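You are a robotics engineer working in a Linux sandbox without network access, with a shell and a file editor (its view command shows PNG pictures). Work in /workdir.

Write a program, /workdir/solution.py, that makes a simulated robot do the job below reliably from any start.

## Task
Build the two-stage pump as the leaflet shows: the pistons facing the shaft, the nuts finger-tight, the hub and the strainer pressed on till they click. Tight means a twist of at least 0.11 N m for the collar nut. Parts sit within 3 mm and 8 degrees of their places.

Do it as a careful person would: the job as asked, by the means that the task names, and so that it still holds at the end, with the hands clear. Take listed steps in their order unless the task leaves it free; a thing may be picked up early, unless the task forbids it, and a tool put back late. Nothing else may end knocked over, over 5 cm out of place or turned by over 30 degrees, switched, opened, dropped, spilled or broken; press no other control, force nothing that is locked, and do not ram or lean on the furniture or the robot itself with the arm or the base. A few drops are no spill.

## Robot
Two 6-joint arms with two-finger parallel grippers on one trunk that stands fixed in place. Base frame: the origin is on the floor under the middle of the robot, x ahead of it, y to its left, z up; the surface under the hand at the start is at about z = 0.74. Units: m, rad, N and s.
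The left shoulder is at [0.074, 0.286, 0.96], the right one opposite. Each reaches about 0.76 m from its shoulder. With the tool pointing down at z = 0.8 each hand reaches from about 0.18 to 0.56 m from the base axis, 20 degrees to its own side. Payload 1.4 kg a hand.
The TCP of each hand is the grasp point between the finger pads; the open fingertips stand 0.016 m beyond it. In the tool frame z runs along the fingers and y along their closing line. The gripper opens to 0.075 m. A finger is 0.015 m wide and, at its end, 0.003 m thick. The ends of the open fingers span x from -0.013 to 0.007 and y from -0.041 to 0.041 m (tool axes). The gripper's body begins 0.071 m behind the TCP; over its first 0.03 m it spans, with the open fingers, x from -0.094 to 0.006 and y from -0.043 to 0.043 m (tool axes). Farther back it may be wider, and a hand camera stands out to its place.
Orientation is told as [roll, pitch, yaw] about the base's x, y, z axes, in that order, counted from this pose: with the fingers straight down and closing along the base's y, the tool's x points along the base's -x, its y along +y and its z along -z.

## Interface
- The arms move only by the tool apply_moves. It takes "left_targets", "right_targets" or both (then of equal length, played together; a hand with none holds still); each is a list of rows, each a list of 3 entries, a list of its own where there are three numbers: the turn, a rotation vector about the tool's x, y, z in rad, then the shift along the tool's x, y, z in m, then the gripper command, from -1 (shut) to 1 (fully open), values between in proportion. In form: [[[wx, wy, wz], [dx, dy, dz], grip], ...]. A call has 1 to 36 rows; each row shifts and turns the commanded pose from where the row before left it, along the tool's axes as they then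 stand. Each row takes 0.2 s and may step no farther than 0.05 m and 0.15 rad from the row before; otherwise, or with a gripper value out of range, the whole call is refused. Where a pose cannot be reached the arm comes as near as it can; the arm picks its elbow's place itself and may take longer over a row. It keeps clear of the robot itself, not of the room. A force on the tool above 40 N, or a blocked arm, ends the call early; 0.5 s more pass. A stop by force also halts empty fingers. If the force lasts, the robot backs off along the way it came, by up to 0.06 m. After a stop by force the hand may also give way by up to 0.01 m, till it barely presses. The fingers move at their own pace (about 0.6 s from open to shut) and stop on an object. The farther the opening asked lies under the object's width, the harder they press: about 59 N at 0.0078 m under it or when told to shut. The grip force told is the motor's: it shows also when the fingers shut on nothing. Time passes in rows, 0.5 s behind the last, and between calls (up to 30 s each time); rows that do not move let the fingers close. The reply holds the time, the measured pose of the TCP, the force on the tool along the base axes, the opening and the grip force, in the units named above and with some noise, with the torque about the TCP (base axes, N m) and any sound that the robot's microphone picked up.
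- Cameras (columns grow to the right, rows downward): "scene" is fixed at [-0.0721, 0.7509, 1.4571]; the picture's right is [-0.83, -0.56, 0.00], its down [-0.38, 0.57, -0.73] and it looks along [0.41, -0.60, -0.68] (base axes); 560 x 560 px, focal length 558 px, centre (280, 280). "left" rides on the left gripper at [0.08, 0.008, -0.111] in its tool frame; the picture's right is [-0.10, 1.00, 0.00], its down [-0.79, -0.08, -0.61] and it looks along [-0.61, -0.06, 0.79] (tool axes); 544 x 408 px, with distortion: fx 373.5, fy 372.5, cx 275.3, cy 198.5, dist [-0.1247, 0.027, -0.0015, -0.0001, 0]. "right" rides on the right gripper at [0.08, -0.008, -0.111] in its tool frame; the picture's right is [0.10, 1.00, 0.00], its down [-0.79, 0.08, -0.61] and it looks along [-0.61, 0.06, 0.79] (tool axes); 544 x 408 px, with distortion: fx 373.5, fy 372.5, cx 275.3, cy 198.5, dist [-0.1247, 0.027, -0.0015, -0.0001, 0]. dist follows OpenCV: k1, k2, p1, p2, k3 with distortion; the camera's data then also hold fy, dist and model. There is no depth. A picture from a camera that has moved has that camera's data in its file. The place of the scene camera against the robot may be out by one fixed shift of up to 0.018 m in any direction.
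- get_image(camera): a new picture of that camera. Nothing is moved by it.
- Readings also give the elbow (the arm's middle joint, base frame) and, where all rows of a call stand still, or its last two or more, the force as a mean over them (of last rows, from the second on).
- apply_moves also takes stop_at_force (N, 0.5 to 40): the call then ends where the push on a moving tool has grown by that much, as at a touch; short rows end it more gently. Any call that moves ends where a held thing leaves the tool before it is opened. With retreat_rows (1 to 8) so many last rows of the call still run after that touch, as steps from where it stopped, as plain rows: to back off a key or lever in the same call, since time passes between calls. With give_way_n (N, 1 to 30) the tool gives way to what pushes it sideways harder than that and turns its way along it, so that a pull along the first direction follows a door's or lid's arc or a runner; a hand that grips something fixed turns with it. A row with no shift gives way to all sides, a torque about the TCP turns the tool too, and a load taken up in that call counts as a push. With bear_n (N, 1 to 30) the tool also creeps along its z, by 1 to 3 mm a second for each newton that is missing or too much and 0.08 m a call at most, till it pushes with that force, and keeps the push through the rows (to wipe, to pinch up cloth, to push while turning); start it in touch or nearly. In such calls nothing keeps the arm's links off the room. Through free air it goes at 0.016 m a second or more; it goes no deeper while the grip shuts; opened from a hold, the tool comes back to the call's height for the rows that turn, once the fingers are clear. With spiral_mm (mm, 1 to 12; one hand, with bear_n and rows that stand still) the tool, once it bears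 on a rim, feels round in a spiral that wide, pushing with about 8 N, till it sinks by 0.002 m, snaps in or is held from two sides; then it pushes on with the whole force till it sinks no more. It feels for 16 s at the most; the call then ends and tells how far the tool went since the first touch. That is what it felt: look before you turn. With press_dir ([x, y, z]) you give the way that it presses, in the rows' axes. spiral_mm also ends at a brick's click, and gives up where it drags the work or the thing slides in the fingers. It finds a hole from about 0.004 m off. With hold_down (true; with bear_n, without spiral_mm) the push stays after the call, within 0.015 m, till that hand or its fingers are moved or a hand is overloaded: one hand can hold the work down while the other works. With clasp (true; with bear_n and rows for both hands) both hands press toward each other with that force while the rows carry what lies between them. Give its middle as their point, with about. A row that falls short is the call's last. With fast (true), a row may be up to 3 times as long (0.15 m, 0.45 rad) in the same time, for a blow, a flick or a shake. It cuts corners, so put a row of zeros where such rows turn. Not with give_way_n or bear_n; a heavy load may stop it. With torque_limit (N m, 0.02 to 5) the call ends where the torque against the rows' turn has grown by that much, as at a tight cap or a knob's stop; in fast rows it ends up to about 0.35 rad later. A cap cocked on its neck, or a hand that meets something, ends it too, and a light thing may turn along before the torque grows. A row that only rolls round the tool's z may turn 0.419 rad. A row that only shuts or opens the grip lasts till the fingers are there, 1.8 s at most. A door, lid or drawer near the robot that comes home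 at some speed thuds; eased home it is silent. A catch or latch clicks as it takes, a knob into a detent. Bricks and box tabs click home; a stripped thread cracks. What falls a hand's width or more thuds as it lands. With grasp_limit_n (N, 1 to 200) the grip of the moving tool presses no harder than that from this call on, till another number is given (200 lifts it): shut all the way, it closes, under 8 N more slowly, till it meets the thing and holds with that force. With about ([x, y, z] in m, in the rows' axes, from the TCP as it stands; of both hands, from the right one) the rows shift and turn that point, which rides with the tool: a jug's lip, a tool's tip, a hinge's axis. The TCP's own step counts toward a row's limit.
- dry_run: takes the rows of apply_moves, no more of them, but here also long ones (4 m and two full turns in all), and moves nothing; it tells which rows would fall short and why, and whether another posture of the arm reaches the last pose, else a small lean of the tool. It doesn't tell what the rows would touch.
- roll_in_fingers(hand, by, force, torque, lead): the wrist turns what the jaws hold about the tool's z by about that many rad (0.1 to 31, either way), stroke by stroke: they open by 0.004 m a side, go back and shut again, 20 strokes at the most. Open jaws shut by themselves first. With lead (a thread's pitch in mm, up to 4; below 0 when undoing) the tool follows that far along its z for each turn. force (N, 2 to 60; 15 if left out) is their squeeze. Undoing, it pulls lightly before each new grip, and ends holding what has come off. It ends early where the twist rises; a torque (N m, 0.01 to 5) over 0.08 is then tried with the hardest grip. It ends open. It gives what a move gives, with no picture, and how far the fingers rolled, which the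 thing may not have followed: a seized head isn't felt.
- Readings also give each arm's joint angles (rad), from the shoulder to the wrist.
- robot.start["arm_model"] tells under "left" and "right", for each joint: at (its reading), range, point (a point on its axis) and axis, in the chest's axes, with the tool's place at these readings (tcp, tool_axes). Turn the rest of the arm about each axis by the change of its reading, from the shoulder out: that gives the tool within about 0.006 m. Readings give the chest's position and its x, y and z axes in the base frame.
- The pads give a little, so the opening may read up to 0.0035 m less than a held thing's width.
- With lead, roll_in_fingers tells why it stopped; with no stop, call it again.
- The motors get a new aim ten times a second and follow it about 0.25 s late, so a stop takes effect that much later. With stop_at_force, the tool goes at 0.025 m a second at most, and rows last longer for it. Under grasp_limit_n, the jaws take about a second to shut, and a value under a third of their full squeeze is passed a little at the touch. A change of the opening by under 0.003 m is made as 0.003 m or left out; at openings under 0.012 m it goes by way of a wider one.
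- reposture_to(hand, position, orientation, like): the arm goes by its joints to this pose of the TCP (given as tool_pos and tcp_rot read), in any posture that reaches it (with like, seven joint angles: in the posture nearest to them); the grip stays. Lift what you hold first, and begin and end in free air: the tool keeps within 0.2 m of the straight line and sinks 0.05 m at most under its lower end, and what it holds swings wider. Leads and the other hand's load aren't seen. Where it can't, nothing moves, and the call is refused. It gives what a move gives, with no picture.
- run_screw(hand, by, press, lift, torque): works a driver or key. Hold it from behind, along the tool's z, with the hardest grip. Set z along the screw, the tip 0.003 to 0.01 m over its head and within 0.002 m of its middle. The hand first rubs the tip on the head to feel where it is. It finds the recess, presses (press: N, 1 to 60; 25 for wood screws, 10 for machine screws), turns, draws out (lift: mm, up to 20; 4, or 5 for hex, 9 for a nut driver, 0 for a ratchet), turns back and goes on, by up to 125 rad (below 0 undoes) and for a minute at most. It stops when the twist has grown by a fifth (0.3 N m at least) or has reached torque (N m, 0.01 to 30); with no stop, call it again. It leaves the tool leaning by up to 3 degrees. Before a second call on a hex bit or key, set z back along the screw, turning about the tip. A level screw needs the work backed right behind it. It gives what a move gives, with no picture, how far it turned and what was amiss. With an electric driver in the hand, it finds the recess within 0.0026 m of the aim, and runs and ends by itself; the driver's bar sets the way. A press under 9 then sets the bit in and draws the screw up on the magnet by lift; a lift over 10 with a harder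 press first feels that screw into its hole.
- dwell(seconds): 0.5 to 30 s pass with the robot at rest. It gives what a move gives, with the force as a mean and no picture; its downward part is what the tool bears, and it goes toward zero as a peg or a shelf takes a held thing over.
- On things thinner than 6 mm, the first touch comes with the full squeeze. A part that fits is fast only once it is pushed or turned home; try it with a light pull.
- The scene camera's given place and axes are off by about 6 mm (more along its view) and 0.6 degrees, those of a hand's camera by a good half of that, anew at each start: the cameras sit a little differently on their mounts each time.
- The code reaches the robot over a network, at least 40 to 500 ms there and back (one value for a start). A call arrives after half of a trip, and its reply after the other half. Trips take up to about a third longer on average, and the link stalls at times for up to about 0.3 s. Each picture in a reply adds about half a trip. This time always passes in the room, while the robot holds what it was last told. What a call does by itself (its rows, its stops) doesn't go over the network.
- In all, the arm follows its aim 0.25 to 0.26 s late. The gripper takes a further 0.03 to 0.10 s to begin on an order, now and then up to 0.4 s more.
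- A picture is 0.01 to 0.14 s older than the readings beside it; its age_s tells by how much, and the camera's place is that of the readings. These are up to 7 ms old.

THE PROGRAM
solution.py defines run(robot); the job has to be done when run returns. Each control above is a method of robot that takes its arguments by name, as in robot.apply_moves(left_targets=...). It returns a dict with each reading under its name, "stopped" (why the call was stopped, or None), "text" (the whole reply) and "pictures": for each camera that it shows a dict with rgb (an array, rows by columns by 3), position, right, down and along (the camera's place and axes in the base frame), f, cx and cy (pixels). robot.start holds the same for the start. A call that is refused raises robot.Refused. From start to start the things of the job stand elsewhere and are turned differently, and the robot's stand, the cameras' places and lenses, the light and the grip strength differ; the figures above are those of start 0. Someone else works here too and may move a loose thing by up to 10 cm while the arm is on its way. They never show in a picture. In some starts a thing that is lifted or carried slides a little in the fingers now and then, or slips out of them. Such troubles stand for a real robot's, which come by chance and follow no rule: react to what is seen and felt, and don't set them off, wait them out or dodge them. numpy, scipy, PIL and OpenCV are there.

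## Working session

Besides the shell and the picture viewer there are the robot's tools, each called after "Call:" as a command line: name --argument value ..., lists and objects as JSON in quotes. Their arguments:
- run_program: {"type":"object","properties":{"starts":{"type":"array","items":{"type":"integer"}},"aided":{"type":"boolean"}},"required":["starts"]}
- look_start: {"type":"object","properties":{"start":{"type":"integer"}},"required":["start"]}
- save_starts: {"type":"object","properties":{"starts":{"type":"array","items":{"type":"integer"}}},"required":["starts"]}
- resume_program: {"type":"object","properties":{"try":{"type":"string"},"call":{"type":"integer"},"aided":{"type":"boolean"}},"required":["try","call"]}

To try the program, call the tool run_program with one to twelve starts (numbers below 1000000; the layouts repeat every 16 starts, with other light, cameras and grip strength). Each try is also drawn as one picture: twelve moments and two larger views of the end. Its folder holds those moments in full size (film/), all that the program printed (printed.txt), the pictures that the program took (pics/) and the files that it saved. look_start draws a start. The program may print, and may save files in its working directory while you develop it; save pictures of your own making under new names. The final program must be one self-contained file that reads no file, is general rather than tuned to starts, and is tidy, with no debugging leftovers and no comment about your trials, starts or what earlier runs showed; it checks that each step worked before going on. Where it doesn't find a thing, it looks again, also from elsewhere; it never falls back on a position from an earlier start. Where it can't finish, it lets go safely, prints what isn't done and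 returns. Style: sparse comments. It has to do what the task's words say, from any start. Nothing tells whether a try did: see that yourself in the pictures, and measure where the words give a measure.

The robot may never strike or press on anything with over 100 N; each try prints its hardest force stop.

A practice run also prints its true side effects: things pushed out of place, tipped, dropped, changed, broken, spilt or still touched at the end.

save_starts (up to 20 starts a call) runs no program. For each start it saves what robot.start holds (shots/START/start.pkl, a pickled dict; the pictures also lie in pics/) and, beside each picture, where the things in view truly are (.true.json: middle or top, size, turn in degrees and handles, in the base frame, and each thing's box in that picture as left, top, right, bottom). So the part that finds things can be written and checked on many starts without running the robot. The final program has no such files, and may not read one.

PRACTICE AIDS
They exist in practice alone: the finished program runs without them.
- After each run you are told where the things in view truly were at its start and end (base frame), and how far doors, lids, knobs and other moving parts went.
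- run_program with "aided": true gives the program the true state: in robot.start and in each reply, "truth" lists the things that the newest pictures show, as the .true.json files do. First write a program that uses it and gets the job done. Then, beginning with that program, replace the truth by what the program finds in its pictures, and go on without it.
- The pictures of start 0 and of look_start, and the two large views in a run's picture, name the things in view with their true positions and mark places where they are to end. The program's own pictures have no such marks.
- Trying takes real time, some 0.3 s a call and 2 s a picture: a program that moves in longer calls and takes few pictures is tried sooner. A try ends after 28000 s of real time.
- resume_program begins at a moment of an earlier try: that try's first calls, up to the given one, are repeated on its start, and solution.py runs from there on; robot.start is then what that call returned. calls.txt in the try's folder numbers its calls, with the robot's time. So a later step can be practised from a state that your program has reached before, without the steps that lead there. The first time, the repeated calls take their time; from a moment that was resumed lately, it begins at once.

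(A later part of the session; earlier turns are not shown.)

```bash
cd /workdir; cat src/25_parts* src/30_chain* 
```

```text
# ---------------------------------------------------------------- the parts and the hand (mm)

WARM, GREY = 8, 9
STUDS = [90 * DEG, 210 * DEG, 330 * DEG]
STUD_RING = 47


def rod(radius, z0, z1, chamfer, colour=None, **options):
    return [Prism(circle(radius), z0, z1 - chamfer, **options),
            Prism(circle(radius - chamfer), z1 - chamfer - 0.1, z1, colour, rims=(0, 1), sides=0)]


def gear():
    flank = [(10.5, 2.3), (15, 1.7), (17.6, 0.8)]
    tooth = [(radius, -width) for radius, width in flank] + flank[::-1]
    teeth = np.vstack([spun(tooth, k * math.pi / 5) for k in range(10)])
    return [Prism(circle(5.9), 0, 11, rims=(0.5, 0)), Prism(teeth, 9.7, 23.4, GREY, rims=(0.5, 1), sides=0.4)]


def ridge(angle, radii, levels):
    """A radial jaw or leg; each level is its height and its half widths at the two radii."""
    points = [(radius, side * width, z) for z, *widths in levels for radius, width in zip(radii, widths)
              for side in (1, -1)]
    return Wedge(np.array(points) @ rot(Z * angle).T)


def housing():
    pieces = [Prism(box(-85, 85, -100, 100), 0, 10, GREY, rims=(0.4, 1)),
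              Prism(box(-112, -80, -29.5, 29.5), 0, 10, GREY, rims=(0.4, 1)),
              Prism(around(circle(62), circle(19.2, (-87.6, 0))), 9, 45.8, GREY, rims=(0, 1)),
              hole(circle(7.2, (-88, 0)), 20, 45.8, rims=(0, 1))]
    for centre in ((0, 0), (0, -30)):
        pieces += [hole(circle(18.3, centre), 31.7, 45.8, rims=(0.5, 1)), hole(circle(6.4, centre), 15, 31.7, rims=(0, 1))]
    pieces += [Prism(circle(3.5, polar(STUD_RING, angle)), 30, 95.2) for angle in STUDS]
    for side in (1, -1):
        pieces += [Prism(circle(6.5, (74.1 * side, y)), 9, 12.6, rims=(0, 0.5), sides=0) for y in (89.1, -89.1)]
        pieces.append(Prism(box(-12.3, 12.3, *sorted([50 * side, 84 * side])), 9, 26.5, rims=(0, 1)))
    return pieces


def shaft():
    return gear() + [Prism(circle(11.3), 20, 41.6), Prism(circle(9.6, (1.5, 0)), 35, 55.3),
                     Prism(circle(7.45), 50, 87.6, GREY)] + rod(6, 80, 100, 1.5, GREY)


def port_plate():
    pieces = [Prism(circle(58), 0, 7, GREY, rims=(0.5, 1)), Prism(circle(18.4), 7, 17.6, WARM),
              hole(circle(11.8), 0, 17.6, rims=(0.5, 1)), hole(circle(6.45, (0, -30)), 0, 7, rims=(0.5, 1))]
    for angle in STUDS:
        pieces += [hole(circle(4.45, polar(STUD_RING, angle)), 0, 7, rims=(0.5, 1)),
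                   Prism(circle(1.7, polar(37, angle)), 7, 12.5, rims=(0.3, 0.3), sides=0.3)]
    return pieces


def plate_holes():
    return [Prism(circle(6.45, (0, -30)), 5, 7, rims=(0, 1), sides=0)] + [
        Prism(circle(4.45, polar(STUD_RING, angle)), 5, 7, rims=(0, 1), sides=0) for angle in STUDS]


def bearing(outer, seal, race, bore, height, colour):
    return [Prism(circle(outer), 0, height, GREY, rims=(0.5, 1)),
            Prism(circle(seal), height - 1, height, colour, rims=(0, 1), sides=0),
            Prism(circle(race), height - 1, height, rims=(0, 1), sides=0), hole(circle(bore), 0, height, rims=(0.3, 1))]


def piston():
    across = rot(Y * math.pi / 2)
    return [Prism(box(-15, 12, -12, 12), 0, 25.7, GREY),
            Prism(circle(6), -24.7, -14.5, pose=frame((0, 0, 17), across), rims=(1, 0.3)),
            Prism(hexagon(12), 11.5, 14.4, pose=frame((0, 0, 14.4), across), rims=(0.6, 1)),
            hole(circle(4.4), 0, 25.7), hole(circle(2.4, (-10, 0)), 0, 25.7)]


def carrier():
    ends = [polar(STUD_RING, angle) for angle in STUDS]
    return [Prism(around(*[circle(12.6, end) for end in ends]), 0, 7.4, WARM, rims=(0.7, 1)),
            Prism(circle(21.4), 7.4, 19, WARM, rims=(0.5, 1)), hole(circle(17.85), 7.5, 19, rims=(0.4, 1)),
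            hole(circle(10.5), 0, 7.5, rims=(1, 0.5))] + [hole(circle(4.45, end), 0, 7.4) for end in ends]


def nut():
    return [Prism(circle(9), 0, 1.6, WARM), Prism(hexagon(13.2, turn=30 * DEG), 1.6, 16, WARM, rims=(0.3, 1), sides=0.6),
            hole(circle(4.1), 0, 16)]


def hub():
    jaws = [ridge(k * 120 * DEG, (11, 19.7), [(12.5, 3.5, 6), (22.5, 3.5, 6), (25, 1.9, 3.4)]) for k in range(3)]
    return [Prism(circle(20), 0, 13, GREY, rims=(0.6, 1)), hole(circle(6.2), 0, 13)] + jaws


def spider():
    levels = [(0, 1, 2.1), (1.8, 1.9, 3.3), (9.2, 1.9, 3.3), (11, 1, 2.1)]
    return [Prism(circle(10.3), 0, 10.3, WARM, rims=(0.5, 1))] + [
        ridge((30 + k * 60) * DEG, (9.3, 20), levels) for k in range(6)]


def strainer():
    return [Prism(circle(7), 0, 15, GREY), Prism(circle(18), 13.2, 16.1), Prism(circle(17.1), 16, 50, GREY),
            Prism(circle(18), 49.3, 52, GREY)]


def gear_board():
    corners = [circle(8, (x, y)) for x in (-97, 97) for y in (-27, 27)]
    return [Prism(around(*corners), 0, 20, GREY, rims=(0.5, 1))] + [hole(circle(6.3, (x, 0)), 0, 20, rims=(0, 1))
                                                                    for x in (-70, 0, 70)]


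def finger(side):
    """A finger, with y counted from its inner face."""
    def level(z, front, back, inner, outer, outer_back):
        return [(front, side * inner, z), (front, side * outer, z), (back, side * inner, z), (back, side * outer_back, z)]

    knee = level(-11.9, 6.1, -29, 0.8, 7.65, 3.8)
    return [Wedge(level(14.5, 6.2, -5.6, 0, 2.9, 2.9) + knee), Wedge(knee + level(-50, 7.4, -62.9, 4.05, 22, 7))]
# ---------------------------------------------------------------- kinematics

DOWN = np.diag([-1.0, 1.0, -1.0])
JOINTS = [0, 1, 3, 4, 5, 6]
HAND_CORNERS = np.array([(x, y * side, z) for x, y, z in ((88, 0, -124), (0, 42, 0), (0, 53, -53), (-83, 54, -67))
                         for side in (1, -1)]) * MM


def read_pose(reply, side):
    return frame(reply[side + "_tool_pos"], Rotation.from_euler("xyz", reply[side + "_tcp_rot"]).as_matrix() @ DOWN)


def gaps(goals, poses):
    """Shifts and turns, in the outer axes, that take each pose to its goal."""
    turns = goals[:, :3, :3] @ poses[:, :3, :3].transpose(0, 2, 1)
    return np.c_[goals[:, :3, 3] - poses[:, :3, 3], Rotation.from_matrix(turns).as_rotvec()]


def trunk_gaps(readings):
    """How far the hand's corners stay beside and above the trunk's plate, and off the shoulders."""
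    x, y, z = np.moveaxis(HAND_CORNERS @ readings[:, :3, :3].transpose(0, 2, 1) + readings[:, None, :3, 3], -1, 0)
    return np.maximum(x - 0.172, np.abs(y) - 0.451), z - 0.877, np.hypot(x - 0.06, np.abs(y) - 0.3) - 0.068


class Chain:
    """An arm's joints, and how the true tool lies off its readings (joint offsets, sag, base and tool)."""
    PRIOR = np.r_[[0.05] * 6, [0.04] * 4, [0.015, 0.015, 0.008], [0.02] * 3, [0.003] * 3, [0.015] * 3]

    def __init__(self, start, side):
        model = start["arm_model"][side]
        chest = frame(start["chest position"], Rotation.from_matrix(np.array(start["chest axes"]).T).as_matrix())
        self.at, self.range = np.array(model["at"])[JOINTS], np.array(model["range"])[JOINTS]
        self.points = carry(chest, np.array(model["point"])[JOINTS])
        self.axes = unit(np.array(model["axis"])[JOINTS]) @ chest[:3, :3].T
        self.home = chest @ frame(model["tcp"], Rotation.from_matrix(np.array(model["tool_axes"]).T).as_matrix())
        self.screws = np.zeros((6, 4, 4))
        for screw, axis, point in zip(self.screws, self.axes, self.points):
            screw[:3, :3], screw[:3, 3] = np.cross(axis, -np.eye(3)), np.cross(point, axis)
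        self.shoulder = np.r_[self.points[0, :2], self.points[1, 2]]
        self.range[2, 0] = 0.45
        self.sightings = []
        self.adopt(np.zeros(len(self.PRIOR)))

    def adopt(self, errors):
        self.errors = errors
        self.base = frame(self.shoulder) @ twist(errors[10:16]) @ frame(-self.shoulder)
        self.tool = twist(errors[16:])

    def nominal(self, joints):
        """Tool poses, Jacobians and the joints' places for rows of joint angles."""
        pose, axes, points = np.broadcast_to(np.eye(4), (len(joints), 4, 4)), [], []
        for k, screw in enumerate(self.screws):
            axes.append(pose[:, :3, :3] @ self.axes[k])
            points.append(pose[:, :3, :3] @ self.points[k] + pose[:, :3, 3])
            angle = (joints[:, k] - self.at[k])[:, None, None]
            pose = pose @ (np.eye(4) + np.sin(angle) * screw + (1 - np.cos(angle)) * (screw @ screw))
        pose, axes, points = pose @ self.home, np.stack(axes, 1), np.stack(points, 1)
        jacobian = np.concatenate([np.cross(axes, pose[:, None, :3, 3] - points), axes], 2).transpose(0, 2, 1)
        return pose, jacobian, points

    def _bend(self, jacobian):
        return self.errors[:6] + np.pad(self.errors[6:10] * jacobian[:, 2, 1:5], ((0, 0), (1, 1)))

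    def warp(self, joints):
        """The frames that turn tool readings at these joint angles into true poses."""
        pose, jacobian, _ = self.nominal(joints)
        return self.base @ self.nominal(joints + self._bend(jacobian))[0] @ np.linalg.inv(pose)

    def true(self, reading, joints):
        return self.warp(joints[None])[0] @ reading @ self.tool

    def reading(self, pose, joints):
        return inv(self.warp(joints[None])[0]) @ pose @ inv(self.tool)

    def solve(self, poses, near=None):
        """Joint angles for true tool poses, and how far (rad) each stays from the limits; below 0 if out of reach."""
        goals = inv(self.base) @ np.array(poses).reshape(-1, 4, 4) @ inv(self.tool)
        if near is None:
            away = goals[:, :2, 3] - 0.08 * goals[:, :2, 2] + 0.043 * -goals[:, :2, 0] - self.shoulder[:2]
            heading = np.arctan2(away[:, 1], away[:, 0])
            spin = wrap(np.arctan2(-goals[:, 0, 1], goals[:, 1, 1]) - heading)
            joints = np.tile([0, 0.7, 1.3, 0.9, 1.57, 0], (len(goals), 1))
            joints[:, 0], joints[:, 5] = heading * self.axes[0, 2], spin * np.sign(self.axes[5, 2])
        else:
            joints = np.broadcast_to(near, (len(goals), 6)) + self.errors[:6]
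        for _ in range(14):
            pose, jacobian, _ = self.nominal(joints)
            gap, across = gaps(goals, pose), jacobian.transpose(0, 2, 1)
            if np.abs(gap).max(initial=0) < 1e-5:
                break
            step = np.linalg.solve(across @ jacobian + 2e-5 * np.eye(6), across @ gap[..., None])[..., 0]
            joints = joints + step / np.maximum(1, np.abs(step).max(1, keepdims=True) / 0.45)
        joints = joints - self._bend(jacobian)
        room = np.minimum(joints - self.range[:, 0], self.range[:, 1] - joints).min(1) - 0.1
        beside, above, off = trunk_gaps(self.nominal(joints)[0])
        room = np.minimum(room, 8 * np.minimum(np.maximum(beside, above), off).min(1) + 0.04)
        return joints, np.where(np.abs(gap).max(1) < 3e-4, room, -1.0)

    def learn(self, joints, reading, pose, info):
        """Adds a true tool pose seen in a picture and fits the errors anew."""
        cover = np.linalg.inv(info + np.diag([50.0] * 3 + [10.0] * 3) ** 2) + np.diag([4e-4] * 3 + [2e-3] * 3) ** 2
        self.sightings.append((joints, reading, pose, np.linalg.cholesky(np.linalg.inv(cover)).T))
        self._refit()

    def rebase(self, move):
        self.sightings = [(joints, reading, move @ pose, scale) for joints, reading, pose, scale in self.sightings]
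        self.errors[10:16] = untwist(frame(-self.shoulder) @ move @ self.base @ frame(self.shoulder))
        self._refit()

    def _refit(self):
        joints, readings, poses, scales = (np.array(column) for column in zip(*self.sightings))

        def misses(errors):
            self.adopt(errors)
            return np.einsum("ijk,ik->ij", scales, gaps(poses, self.warp(joints) @ readings @ self.tool))

        errors = self.errors
        for _ in range(3):
            miss = misses(errors)
            weight = np.repeat(1 / (1 + (miss ** 2).sum(1) / 25), 6)
            slope = np.array([(miss - misses(errors + 1e-5 * axis)).ravel() * 1e5 for axis in np.eye(len(errors))])
            normal = (slope * weight) @ slope.T + np.diag(self.PRIOR ** -2)
            errors = errors + np.linalg.solve(normal, (slope * weight) @ miss.ravel() - errors / self.PRIOR ** 2)
        self.adopt(errors)
```

```bash
cd /workdir; cat src/40_arm*
```

```text
# ---------------------------------------------------------------- an arm with its gripper and camera

SPAN = 0.075
MARGIN, HEADROOM = 10, 8 * MM
TIP = 0.0155
STIFFNESS, RIGIDITY = 2000.0, 10000.0
MOUNTS = {"left": [0.0806, 0.0077, -0.1108, -0.4957, -0.5469, 1.6021],
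          "right": [0.0806, -0.0077, -0.1108, -0.5330, -0.4832, 1.4163]}
FINGERS = {side: Shape(finger(side)) for side in (1, -1)}
FINGER_SKINS = {side: np.vstack([shape.skin(5), shape.points[shape.points[:, 2] > 0]]) + Z * MM
                for side, shape in FINGERS.items()}
BODY_SKIN = Shape([Prism(box(-94, 7, -46, 46), -101, -69), Prism(box(-78, 7, -30, 30), -70, -55),
                   Prism(circle(33, (-43, 0)), -220, -100), Prism(box(58, 104, -26, 26), -140, -95),
                   Prism(box(-20, 70, -20, 20), -150, -112)], step=8, cell=2).skin(8)


def hand_cloud(opening):
    return np.vstack([BODY_SKIN] + [skin + Y * side * opening / 2 for side, skin in FINGER_SKINS.items()])


def grip_for(width):
    return min(2 * width / SPAN - 1, 1)


def between(start, goal, step=0.03, angle=0.12):
    """Poses along the straight way to the goal."""
    gap = gaps(goal[None], start[None])[0]
    count = int(max(norm(gap[:3]) / step, norm(gap[3:]) / angle)) + 1
    return [turned(shifted(start, gap[:3] * k / count), gap[3:] * k / count) for k in range(1, count + 1)]


class Arm:
    def __init__(self, robot, side):
        self.robot, self.side, self.chain = robot, side, Chain(robot.start, side)
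        self.heard, self.failures = "", []
        self._take(robot.start)
        self.command, self.grip, self.offset = self.reading, 1.0, np.eye(4)
        self.told_mount = self.mount = twist(np.array(MOUNTS[side]))
        self.load, self.hold, self.width, self.passing, self.squeeze = None, None, 0.0, 0.0, 200

    def _take(self, reply):
        side = self.side
        self.reply, self.reading = reply, read_pose(reply, side)
        self.joints = np.array(reply[side + "_joint angles"])[JOINTS]
        self.opening, self.force = reply[side + "_opening"], np.array(reply[side + "_wrist_force"])
        self.heard += str(reply.get("heard", ""))

    @property
    def pose(self):
        return self.offset @ self.chain.true(self.reading, self.joints)

    @property
    def aim(self):
        return self.offset @ self.chain.true(self.command, self.joints)

    def cloud(self):
        """Points on the hand and on what it holds, in the tool frame."""
        held = [carry(self.hold, self.load.kind.cloud)] if self.load else []
        return np.vstack([hand_cloud(self.opening)] + held)

    def move(self, aims, grips=None, joints=None, **options):
        """Plays a row for each aim (a true pose); tells whether all of them ran without a stop."""
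        aims = inv(self.offset) @ np.array(aims)
        if joints is None:
            joints, room = self.chain.solve(aims, self.joints)
            if room.min() < -0.12:
                joints, room = self.chain.solve(aims)
            if room.min() < -0.12:
                self.fall_short(aims[-1])
        commands = np.linalg.inv(self.chain.warp(joints)) @ aims @ inv(self.chain.tool)
        rows, last, pace = [], self.command, 3 if options.get("fast") else 1
        for command, grip in zip(commands, grips or [self.grip] * len(commands)):
            for pose in between(last, command, 0.048 * pace, 0.145 * pace):
                step = untwist(inv(last) @ pose)
                rows.append((pose, [step[3:].round(6).tolist(), step[:3].round(6).tolist(), float(grip)]))
                last = pose
        for first in range(0, len(rows), 36):
            poses, targets = zip(*rows[first:first + 36])
            self._take(self.robot.apply_moves(**{self.side + "_targets": list(targets)}, **options))
            self._follow([self.command, *poses], options)
            self.grip = targets[-1][2]
            dbg_lead(self)  #dbg
            if "out of reach" in self.reply["text"]:
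                self.command = self.reading
                self.fall_short(aims[-1])
            if self.reply["stopped"]:
                return False
        return True

    def fall_short(self, goal):
        self.failures.append(goal)
        raise Trouble(f"the {self.side} arm can't reach there")

    def _follow(self, path, options):
        """Reckons where a call has left the commanded pose."""
        self.command = path[-1]
        if self.reply["stopped"]:
            path = np.array([pose for start, end in zip(path, path[1:]) for pose in [start, *between(start, end, MM, 0.01)]])
            self.command = path[norm(gaps(path, self.reading[None]) * [1, 1, 1, 0.1, 0.1, 0.1]).argmin()]
        gap = self.reading[:3, 3] - self.command[:3, 3]
        if "press_dir" in options:
            way = self.command[:3, :3] @ options["press_dir"]
            lead = way * max(self.force[2] - 2, 0) / STIFFNESS
            self.command = shifted(self.command, lead + (gap if "spiral_mm" in options else way * (gap @ way)))
        elif self.reply["stopped"] and norm(gap) > 5 * MM:
            self.command = self.reading

    def shift(self, vector, step=0.02, **options):
        return self.move(between(self.aim, shifted(self.aim, vector), step), **options)

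    def rise(self, height):
        """Goes straight up, as far as the arm reaches."""
        aims = np.array(between(self.aim, shifted(self.aim, Z * height), 0.01))
        able = np.cumprod(self.chain.solve(inv(self.offset) @ aims, self.joints)[1] > -0.09).astype(bool)
        if able.any():
            self.move(aims[able][::-2][::-1])

    def gap(self, goal):
        return gaps(goal[None], self.pose[None])[0]

    def nudge(self, goal, gain=1.0, **options):
        """Moves the command by what the readings say is still missing to the goal."""
        gap = self.gap(goal) * gain
        if self.force[2] > 7 and "stop_at_force" not in options:
            gap[2] = max(gap[2], 0)
        return self.move(between(self.aim, turned(shifted(self.aim, gap[:3]), gap[3:]), 0.008, 0.08), **options)

    def settle(self, goal, within=0.6 * MM, tries=5):
        """Works against the joints' friction till the readings put the tool at the goal."""
        for attempt in range(tries):
            gap = self.gap(goal)
            if norm(gap[:3] * [1, 1, 0.4]) < within and norm(gap[3:]) < 15 * within:
                break
            self.nudge(goal, 0.9 if attempt < 2 else 0.6)

    def sink(self, goal, within=0.7 * MM):
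        """Goes down to the goal, ready to stop at a touch; tells how far above it the tool has stayed."""
        stops = 0
        for attempt in range(5):
            gap = self.gap(goal)
            if stops > 1 or norm(gap[:3] * [1, 1, 0.7]) < within:
                break
            stops += not self.nudge(goal, 1.0 if attempt < 2 else 0.7, stop_at_force=7)
        return -self.gap(goal)[2]

    def press(self, force, depth=0.0, way=None, **options):
        """Lets the tool creep straight down, for about that depth or along that way, to bear with that force."""
        aims = [self.aim] * min(int(max(depth, 0) / 0.003) + 4, 36)
        if way is not None:
            aims = between(self.aim, shifted(self.aim, way), 0.006)
        return self.move(aims, bear_n=force, press_dir=(self.aim[:3, :3].T @ -Z).round(5).tolist(), **options)

    def relax(self):
        self.move([shifted(self.pose, Z * max(self.force[2], 0) / RIGIDITY)])

    def tug(self):
        """Pulls lightly upward and gives in again; tells whether what the hand holds is fast."""
        self.relax()
        start = self.aim
        low = self.pose[2, 3]
        self.shift(Z * 5.5 * MM)
        rise = self.pose[2, 3] - low
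        note("  tug", rise * 1e3, self.force, self.opening * 1e3)  #dbg
        if rise < 2.2 * MM:
            self.move([start])
        return rise < 2.2 * MM

    def open(self, width, **options):
        self.move([self.aim], [grip_for(width)], **options)

    def shut(self, force=200):
        self.open(0, **({} if force == self.squeeze else {"grasp_limit_n": force}))
        self.squeeze = force

    def take(self, part, hold, grasp):
        self.load, self.hold = part, hold
        self.width, self.passing = min(self.opening, grasp.width), min(grasp.opening, self.opening + 8 * MM)

    @property
    def holding(self):
        return self.opening > max(self.width - 6 * MM, self.width / 2)

    @property
    def clicked(self):
        return "snap" in self.heard or "click" in self.heard

    def check_load(self):
        if self.load and not self.holding:
            raise Trouble(f"the {self.load.kind.name} has slipped out")

    def adjust(self, view, fit, keep=True):
        """Takes a fit of fixed things, made about the tool, as a correction of where the tool is."""
        seen = inv(fit.move) @ view.tool
        if keep:
            self.chain.learn(view.joints, view.reading, seen, fit.info)
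        modelled = self.chain.true(view.reading, view.joints)
        gap = np.linalg.solve(fit.info + np.diag(sizes(1.2, 0.2) ** -2), fit.info @ gaps(seen[None], modelled[None])[0])
        self.offset = turned(shifted(modelled, gap[:3]), gap[3:]) @ inv(modelled)
        self.place(view)

    def look(self):
        view = View(self.robot.get_image(camera=self.side)["pictures"][self.side])
        view.arm, view.joints, view.opening = self, self.joints, self.opening
        view.reading = view.told @ inv(self.told_mount)
        self.place(view)
        return view

    def place(self, view):
        """Gives a view the camera pose that the present calibration implies, and masks the fingers in it."""
        view.pose = self.mount
        mask = np.zeros(view.rgb.shape[:2], np.uint8)
        for side, shape in FINGERS.items():
            for wedge in shape.pieces:
                pixels = view.pixels(wedge.corners() * MM + Y * side * view.opening / 2)
                cv2.fillConvexPoly(mask, cv2.convexHull(np.round(pixels).astype(np.int32)), 1)
        view.blocked = cv2.dilate(mask, np.ones((5, 5), np.uint8)) > 0
        view.tool = self.offset @ self.chain.true(view.reading, view.joints)
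        view.pose = view.tool @ self.mount

    def find_mount(self, views):
        """Finds how the camera really sits from the edges of the fingers."""
        sights = []
        for view in views:
            view.pose = self.told_mount
            view.blocked = np.zeros_like(view.blocked)
            sights += [(view, shape, frame(Y * side * view.opening / 2), ()) for side, shape in FINGERS.items()]
        starts = [np.r_[0, 0, depth, 0, 0, 0] for depth in (0, 0.006, -0.006)]
        fit = best_fit(sights, self.told_mount, sizes((2, 2, 5), 0.2), (22, 12, 8, 5, 3, 2), starts)
        self.mount = inv(fit.move) @ self.told_mount
        for view in views:
            self.place(view)
        return fit.quality

    def route(self, goal, relief, cloud):
        """Poses and joint angles of a way to the goal: straight up, over everything, straight down.
        Also tells how many of them lead up."""
        chain, start = self.chain, self.chain.true(self.command, self.joints)
        (last,), (room,) = chain.solve(goal)
        (first,), (cramped,) = chain.solve(start, self.joints)
        ways = [(tuck, *berth) for berth in ((16, 0.022), (13, 0.015), (MARGIN, HEADROOM)) for tuck in (0, 0.3, 0.6, 1)]
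        for tuck, margin, headroom in ways if room > -0.05 else ():
            shares = np.linspace(0, 1, int(np.abs(last - first).max() / 0.09 + 14 * tuck) + 3)[:, None]
            joints = first + (last - first) * shares
            joints[:, 1:5] += tuck * np.sin(math.pi * shares) * ([0.25, 1.45, 1.2, 1.57] - joints[:, 1:5])
            readings = chain.nominal(joints)[0]
            poses = chain.warp(joints) @ readings @ chain.tool
            poses[0], poses[-1] = start, goal
            beside, above, _ = trunk_gaps(readings)
            rise = np.maximum(relief.rise(poses, cloud, margin), np.where(beside < 0.012, -above, -1).max(1))
            heights = poses[:, 2, 3].copy()
            lowest = np.r_[heights[0], np.full(len(heights) - 2, heights[[0, -1]].min()), heights[-1]]
            heights = np.maximum(maximum_filter1d(heights + rise + headroom, 3), lowest if self.load else heights)
            for k in range(len(heights)):
                heights = np.maximum(heights, heights[k] - 0.025 * np.abs(np.arange(len(heights)) - k))
            poses[:, 2, 3] = heights
            up, down = between(start, poses[0], 0.02), between(poses[-1], goal, 0.02)
            poses = np.array(up + list(poses) + [poses[-1]] + down)
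            joints = np.vstack([[first] * len(up), joints, [last] * (len(down) + 1)])
            joints, room = chain.solve(poses, joints)
            if room.min() > max(min(cramped - 0.01, -0.07), -0.3):
                return poses, joints, len(up) + 1
        self.fall_short(goal)

    def travel(self, goal, relief, opening=None):
        """Goes to the goal; the fingers take a new opening once they are clear of everything."""
        self.offset, cloud, grip = np.eye(4), self.cloud(), self.grip
        if opening is not None:
            cloud, grip = np.vstack([cloud, hand_cloud(min(opening, SPAN))]), grip_for(opening)
        poses, joints, rising = self.route(goal, relief, cloud)
        grips = [self.grip] * rising + [grip] * (len(poses) - rising)
        if self.move(poses, grips, joints) and norm(self.gap(goal)[:3]) > 0.012:
            self.move([self.aim] * 3)
        if self.reply["stopped"] or norm(self.gap(goal)[:3]) > 0.025:
            self.command = self.reading
            self.check_load()
            raise Trouble(f"the {self.side} arm didn't arrive")
        self.command = self.command @ twist(untwist(inv(self.command) @ self.reading) * 0.3)
```

```bash
cd /workdir; cat src/50_scene*
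```

```text
# ---------------------------------------------------------------- what stands on the table

class Grasp:
    """A tool pose in a part's frame, with the opening that holds the part and the one that passes it. Fingers that
    meet the part aslant stand `skew` wider till it turns with them; then `slant` changes its pose in the hand."""

    def __init__(self, pose, width, opening, price=0.0, skew=0.0, slant=None):
        self.pose, self.width, self.opening, self.price, self.skew, self.slant = pose, width, opening, price, skew, slant

    def moved(self, move, price=0.0):
        return Grasp(move @ self.pose, self.width, self.opening, self.price + price, self.skew, self.slant)


class Grip:
    """Two faces of a part, `width` apart along y about `at`, that the fingertips may pass from `top` down to `low`,
    the lower finger of a rolled hand down to `deep`. The part offers them again turned by each of `yaws`."""

    def __init__(self, width, low, top, yaws=range(0, 360, 10), at=(0, 0), slack=4.5, deep=None):
        self.width, self.low, self.top, self.slack, self.deep = np.array([width, low, top, slack, deep or low]) * MM
        self.yaws, self.at = np.array(yaws) * DEG, np.array(at) * MM

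    def grasps(self, yaws, pitch, roll=0.0, flip=0.0, rise=0.0, price=0.0):
        """A positive pitch leans the hand toward its camera; a roll lifts one finger above the other."""
        cos, sin = math.cos(roll), math.sin(roll)
        depth = self.top - self.low - rise
        if roll:
            depth = min(self.top - self.deep - rise - self.slack * sin, (self.width * sin + 9 * MM) / cos)
        width, bite = self.width * cos + depth * sin, depth * cos - self.width * sin
        rotation = rot(X * roll) @ rot(Z * flip) @ rot(-Y * pitch) @ DOWN
        crossing = np.r_[np.clip(6 * math.sin(pitch), -4, 4) * MM, 0, TIP - max(abs(pitch) - 0.7, 0) * 8 * MM]
        drop = (6 * MM - abs(crossing[0])) * abs(math.sin(pitch))
        middle = np.r_[self.at + [0, (width * cos - self.width) / 2], self.top - depth + width * sin / 2 + drop]
        pose, price = frame(middle - rotation @ crossing, rotation), price + max(0.0, 6 - bite / MM) * 0.5
        square = turned(pose, -X * roll, np.r_[self.at + [0, self.width / 2], self.top])
        square[1, 3] = self.at[1]
        grasp = Grasp(pose, self.width, width + 2 * self.slack, price, width - self.width, inv(square) @ pose)
        return [grasp.moved(flat(yaw=yaw)) for yaw in yaws if bite > 2.4 * MM]

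    def side_grasps(self, down):
        """For a part on its side, in whose frame `down` points down; the fingers close about level."""
        grasps = []
        for yaw in self.yaws[np.abs(polar(1.0, self.yaws + math.pi / 2) @ down[:2]) < 0.25]:
            line = rot(Z * yaw) @ Y
            along = unit(down - line * (down @ line))
            for closing in (line, -line)[:1 if len(self.yaws) > 30 else 2]:
                for pitch in np.arange(-50, 58, 6) * DEG:
                    rotation = rot(-closing * pitch) @ np.c_[np.cross(closing, along), closing, along]
                    for height in np.linspace(self.low + 2 * MM, self.top - 4 * MM, 3):
                        for bite, price in ((8 * MM, 1.0), (4.5 * MM, 1.7)):
                            place = rot(Z * yaw) @ np.r_[self.at, height] - rotation @ [5 * MM * math.sin(pitch), 0, TIP - bite]
                            grasps.append(Grasp(frame(place, rotation), self.width, self.width + 2 * self.slack,
                                                price + 6 * abs(down @ line)))
        return grasps


class Wall(Grip):
    """The grip with one finger in a ring's bore, which takes only so much of the finger's widening end."""

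    def __init__(self, outer, bore, low, top):
        inner, self.bore = math.sqrt(bore ** 2 - 7 ** 2), bore * MM
        super().__init__(outer - inner, low, top, range(0, 360, 15), (0, -(outer + inner) / 2), 2.8)

    def grasps(self, yaws, pitch, roll=0.0, flip=0.0, rise=0.0, price=0.0):
        side = round(math.cos(flip))
        for more in np.arange(12) * MM:
            for grasp in super().grasps([0], pitch, roll, flip, rise + more, price):
                end = carry(grasp.pose, FINGERS[side].points + Y * side * grasp.opening / 2 + Z * MM)
                end = end[end[:, 2] < self.top + MM, :2]
                centring = -X * (end[:, 0].max() + end[:, 0].min()) / 2
                if norm(end + centring[:2]).max() < self.bore - 1.2 * MM and np.ptp(end[:, 0]) < 1.65 * self.bore:
                    return [grasp.moved(flat(yaw=yaw) @ frame(centring), 8 * roll) for yaw in yaws]
        return []

    def side_grasps(self, down):
        return []


class Kind:
    """A sort of part. It looks the same after a turn by `period` (0: round). It is fitted by its first grip.
    It may be found `lying` at a tilt, and after a fall at any tilt up to `tumble`, on the sides given by `spins`.
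    A flat part may have a `bore`, opening at that height, by which it can be dragged."""

    def __init__(self, name, pieces, count, period, grips, lying=0, tumble=180, spins=(0,), bore=0, step=1.2):
        self.name, self.count, self.period, self.grips, self.bore = name, count, period * DEG, grips, bore * MM
        self.shape = Shape(pieces, step, step / 2.4)
        self.skin, self.cloud = self.shape.skin(0.75 * step), self.shape.skin(4)
        self.height, self.radius = self.shape.high[2], norm(self.shape.hull[:, :2]).max()
        self.crown = self.cloud[self.cloud[:, 2] > 0.4 * self.height]
        usual = [(0, 0)] + [(lying, spins[0])] * (lying > 0)
        others = [(tilt, spin) for tilt in range(18, tumble + 1, 18) for spin in spins[:1 if tilt == 180 else None]]
        self.usual = len(usual)
        self.rests = [self.rest(rot(Y * tilt * DEG) @ rot(Z * spin * DEG)) for tilt, spin in usual + others]

    def rest(self, rotation):
        """The pose on level ground with the middle over the origin."""
        pose = frame(rotation=rotation) @ frame(-self.shape.middle)
        return shifted(pose, -Z * carry(pose, self.shape.hull)[:, 2].min())


IDLER = Kind("idler gear", gear() + rod(6, 20, 41.5, 1.5, GREY), 1, 36,
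             [Grip(12, 26, 40, deep=24.8), Grip(34.5, 13, 23.4, range(0, 360, 12))], spins=[18])
SHAFT = Kind("drive shaft", shaft(), 1, 36, [Grip(15, 62, 87)], lying=98, tumble=126, spins=[18])
PLATE = Kind("port plate", port_plate(), 1, 360, [Grip(37, 9, 17.6), Wall(18.4, 11.8, 8, 17.6)], tumble=36, bore=17.6)
ECCENTRIC = Kind("eccentric bearing", bearing(20, 16.4, 12.6, 9.85, 13.8, WARM), 1, 0,
                 [Grip(40, 3, 13.8), Wall(20, 9.85, 1, 13.8)], tumble=90, bore=13.8)
PISTON = Kind("piston element", piston(), 3, 360,
              [Grip(24, 11, 25.7, (0, 180), (-1, 0), deep=3), Grip(39.1, 10, 22, (90,), (0, 5.1))],
              spins=(90, 270, 0, 180))
CARRIER = Kind("bearing carrier", carrier(), 1, 120, [Grip(43, 10, 19), Wall(21.4, 17.85, 8.5, 19)],
               tumble=54, spins=(0, 30, 60, 90), bore=10)
NUT = Kind("collar nut", nut(), 3, 60,
           [Grip(13, 7, 16, range(30, 360, 60), deep=3), Grip(14, 5, 16, range(0, 180, 15), slack=3.8, deep=3)])
BEARING = Kind("shaft bearing", bearing(17.5, 14.8, 10.5, 7.7, 10.8, GREY), 1, 0,
               [Grip(35, 4.4, 10.8, deep=2.2)], tumble=90, bore=10.8)
SPACER = Kind("bronze spacer", [Prism(circle(11.9), 0, 9.7, WARM, rims=(0.6, 1)), hole(circle(7.8), 0, 9.7, rims=(0.3, 1))],
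              1, 0, [Grip(24, 2.5, 9.7)], tumble=90, bore=9.7)
HUB = Kind("coupling hub", hub(), 1, 120, [Grip(40, 3.5, 13), Grip(8.7, 14, 24, (90, 210, 330), (0, -15.3), 3.5)],
           spins=(0, 30, 60, 90))
STRAINER = Kind("suction strainer", strainer(), 1, 0, [Grip(35, 30, 52, deep=18)], lying=90)
SPIDER = Kind("drive spider", spider(), 1, 60,
              [Grip(40, 3.5, 10.3, range(0, 360, 60)), Grip(6.3, 0.5, 10.3, range(30, 360, 60), (18, 0), 3)],
              tumble=90, spins=(0, 30))
BOARD = Kind("gear board", gear_board(), 1, 180, [], tumble=0, step=2.5)
KINDS = [BOARD, PLATE, CARRIER, SHAFT, STRAINER, IDLER, ECCENTRIC, HUB, SPIDER, BEARING, PISTON, SPACER, NUT]
HOUSING = Shape(housing(), 2.5, 1.0)
HOUSING_SKIN = HOUSING.skin(1.0)
PLATE_HOLES, PLATE_BOSS = Shape(plate_holes()), Shape([Prism(circle(18.4), 7, 17.6)])


class Part:
    def __init__(self, kind, pose):
        self.kind, self.pose, self.fitted = kind, pose, False
        self.belief, self.range, self.lift, self.spins = 5.0, 0.0, 0.0, 0.0

    @property
    def solid(self):
        return self.kind.shape, self.pose

    @property
    def middle(self):
        return carry(self.pose, self.kind.shape.middle)

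    @property
    def upright(self):
        return tilt_of(self.pose) < LEVEL


class Relief:
    """The height of everything over the table. Where the hand is above it, it can also come and go straight up."""
    CELL, CORNER, SIZE = 1.5 * MM, np.array([-0.1, -0.8]), (740, 1070)

    def __init__(self, clouds=(), base=None):
        self.heights = np.full(self.SIZE, TABLE, np.float32) if base is None else base.heights.copy()
        for cloud in clouds:
            np.maximum.at(self.heights, self.cells(cloud), cloud[:, 2].astype(np.float32))
        self._grown = {}

    def cells(self, points):
        cell = np.clip((points[..., :2] - self.CORNER) / self.CELL, 0, np.array(self.SIZE) - 1).astype(np.int32)
        return cell[..., 0], cell[..., 1]

    def grown(self, margin):
        if margin not in self._grown:
            size = 2 * round(abs(margin) * MM / self.CELL) + 1
            disc = cv2.getStructuringElement(cv2.MORPH_ELLIPSE, (size, size))
            self._grown[margin] = (cv2.dilate if margin > 0 else cv2.erode)(self.heights, disc)
        return self._grown[margin]

    def hides(self, eyes, point):
        """Whether something stands between each eye and the point."""
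        lines = point + (eyes - point)[:, None] * np.linspace(0, 0.9, 50)[:, None]
        return (self.grown(1.5)[self.cells(lines)] > lines[..., 2]).any(1)

    def bed(self, pose, cloud, ray):
        """The pose, slid a little along the ray till the cloud just touches; unchanged if there is no such place."""
        poses = np.array([shifted(pose, ray / ray[2] * height) for height in np.arange(-10, 11) * MM])
        gap = np.abs(self.rise(poses, cloud, -3))
        return poses[gap.argmin()] if gap.min() < MM else pose

    def rise(self, poses, cloud, margin):
        """How far each pose would have to rise for the cloud to clear all that is within `margin` mm sideways."""
        heights, result = self.grown(margin), [np.zeros(0)]
        for first in range(0, len(poses), 200):
            some = np.asarray(poses[first:first + 200], np.float32)
            points = cloud.astype(np.float32) @ some[:, :3, :3].transpose(0, 2, 1) + some[:, None, :3, 3]
            result.append((heights[self.cells(points)] - points[..., 2]).max(1))
        return np.concatenate(result)


def slab(x0, x1, y0, y1, height):
    grid = np.mgrid[x0:x1:MM, y0:y1:MM].reshape(2, -1).T
    return np.c_[grid, np.full(len(grid), height)]


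class Scene:
    """The pump and the parts. `guesses` holds all that was ever sighted, `parts` the likeliest set of them.
    Parts of the `astray` kinds may lie on anything and in any way."""

    def __init__(self):
        self.pump, self.guesses, self.parts, self.astray = None, [], [], set()
        self.ground = Relief([slab(-0.1, 0.155, -0.435, 0.435, 0.845)])
        self.floor = self.ground

    def on_pump(self, x=0.0, y=0.0, z=0.0, yaw=0.0):
        return self.pump @ flat(x * MM, y * MM, z * MM, yaw)

    def by_pump(self, part, within=0.14):
        return norm(carry(inv(self.pump), part.middle)[:2]) < within

    @staticmethod
    def in_reach(spot):
        return 0.16 < spot[0] < 0.73 and abs(spot[1]) < 0.62

    def loose(self, kind=None):
        return [part for part in self.parts if not part.fitted and kind in (None, part.kind)]

    def fitted(self, kind=None):
        return [part for part in self.parts if part.fitted and kind in (None, part.kind)]

    def missing(self):
        return [kind for kind in KINDS if sum(part.kind is kind and part.belief > 0.8 for part in self.parts) < kind.count]

    def fixed(self):
        return [(HOUSING, self.pump)] + [part.solid for part in self.fitted()]

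    def solids(self, without=()):
        return [(HOUSING, self.pump)] + [part.solid for part in self.parts if part not in without]

    def sort_out(self):
        self.guesses, self.parts = [part for part in self.guesses if part.belief > 0], []
        for part in sorted(self.guesses, key=lambda part: -part.belief - 10 * part.fitted):
            inside = any(other.kind.shape.envelops(carry(inv(other.pose) @ part.pose, part.kind.cloud)).mean() > 0.25
                         for other in self.loose() if norm(other.middle - part.middle) < 0.12)
            if part.fitted or not inside and sum(other.kind is part.kind for other in self.parts) < part.kind.count:
                self.parts.append(part)
        self.floor = Relief(self.skins([part for part in self.loose() if part.kind is not BOARD]), self.ground)

    def lose(self, part):
        self.guesses = [other for other in self.guesses if other.kind is not part.kind or other in self.parts]
        part.belief, part.fitted = 0, False
        self.sort_out()

    def floor_for(self, kind):
        if kind in self.astray and kind is not BOARD:
            return Relief(self.skins(self.loose(kind)), self.ground)
        return self.ground if kind is BOARD else self.floor

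    def footings(self, kind, pose, eye, floor):
        """The poses along the line of sight at which the part would rest on the floor."""
        middle, level = carry(pose, kind.shape.middle), tilt_of(pose) < LEVEL
        foot = carry(pose, kind.shape.hull)[:, 2].min()
        slide = (eye - middle) / (eye - middle)[2]
        track = middle + slide * (TABLE - foot + np.arange(0, 0.1, 0.002))[:, None]
        reach = np.vstack([np.zeros(2), polar(kind.radius * 0.8, turns(90))])[:5 if kind in self.astray else 1]
        heights = np.unique(floor.heights[floor.cells(track[:, None, :2] + reach)].round(3))
        last = 0.0
        for height in heights if level else np.r_[TABLE, heights]:
            placed = shifted(pose, slide * (height - foot))
            cloud = carry(placed, kind.cloud)
            gap = cloud[:, 2] - floor.heights[floor.cells(cloud)]
            borne = abs(floor.heights[floor.cells(carry(placed, kind.shape.middle))] - height) < MM
            if kind in self.astray or not level:
                borne = (np.abs(gap) < 2 * MM).mean() > 0.1 if level else gap.min() < 6 * MM
            if borne and (gap < -4 * MM).mean() < 0.1 and height > last + (2 if level else 7) * MM:
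                last = height
                yield placed

    def skins(self, without):
        return [carry(self.pump, HOUSING_SKIN)] + [carry(part.pose, part.kind.skin) for part in self.parts
                                                   if part not in without]

    def relief(self, without=()):
        """All that is known, with a ramp behind it where the leaflet may lean."""
        relief = Relief(self.skins(without), self.ground)
        xs, ys = (Relief.CORNER[k] + Relief.CELL * np.arange(Relief.SIZE[k]) for k in (0, 1))
        foot = np.where(np.abs(ys - self.pump[1, 3]) < 0.4, max(0.6, self.pump[0, 3] + 0.16), 0.8)
        for part in self.loose():
            beside = np.abs(ys - part.middle[1]) < 0.12
            foot[beside] = np.maximum(foot[beside], part.middle[0] + part.kind.radius + 0.025)
        relief.heights = np.maximum(relief.heights, np.clip(TABLE + 1.7 * (xs[:, None] - foot), 0, 1.03), dtype=np.float32)
        return relief

    def free_spots(self, part):
        """Places well clear of everything else, within the patch of table on which things were found."""
        grid = np.mgrid[0.2:0.6:0.02, -0.5:0.5:0.02].reshape(2, -1).T
        grid = grid[(grid @ self.patch[:, :2].T + self.patch[:, 2] < -part.kind.radius / 2).all(1)]
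        relief = self.relief([part])
        room = cv2.distanceTransform((relief.heights < TABLE + MM).astype(np.uint8), cv2.DIST_L2, 5) * Relief.CELL
        room = room[relief.cells(grid)] - part.kind.radius
        return grid[room > 0.022], room[room > 0.022]
```

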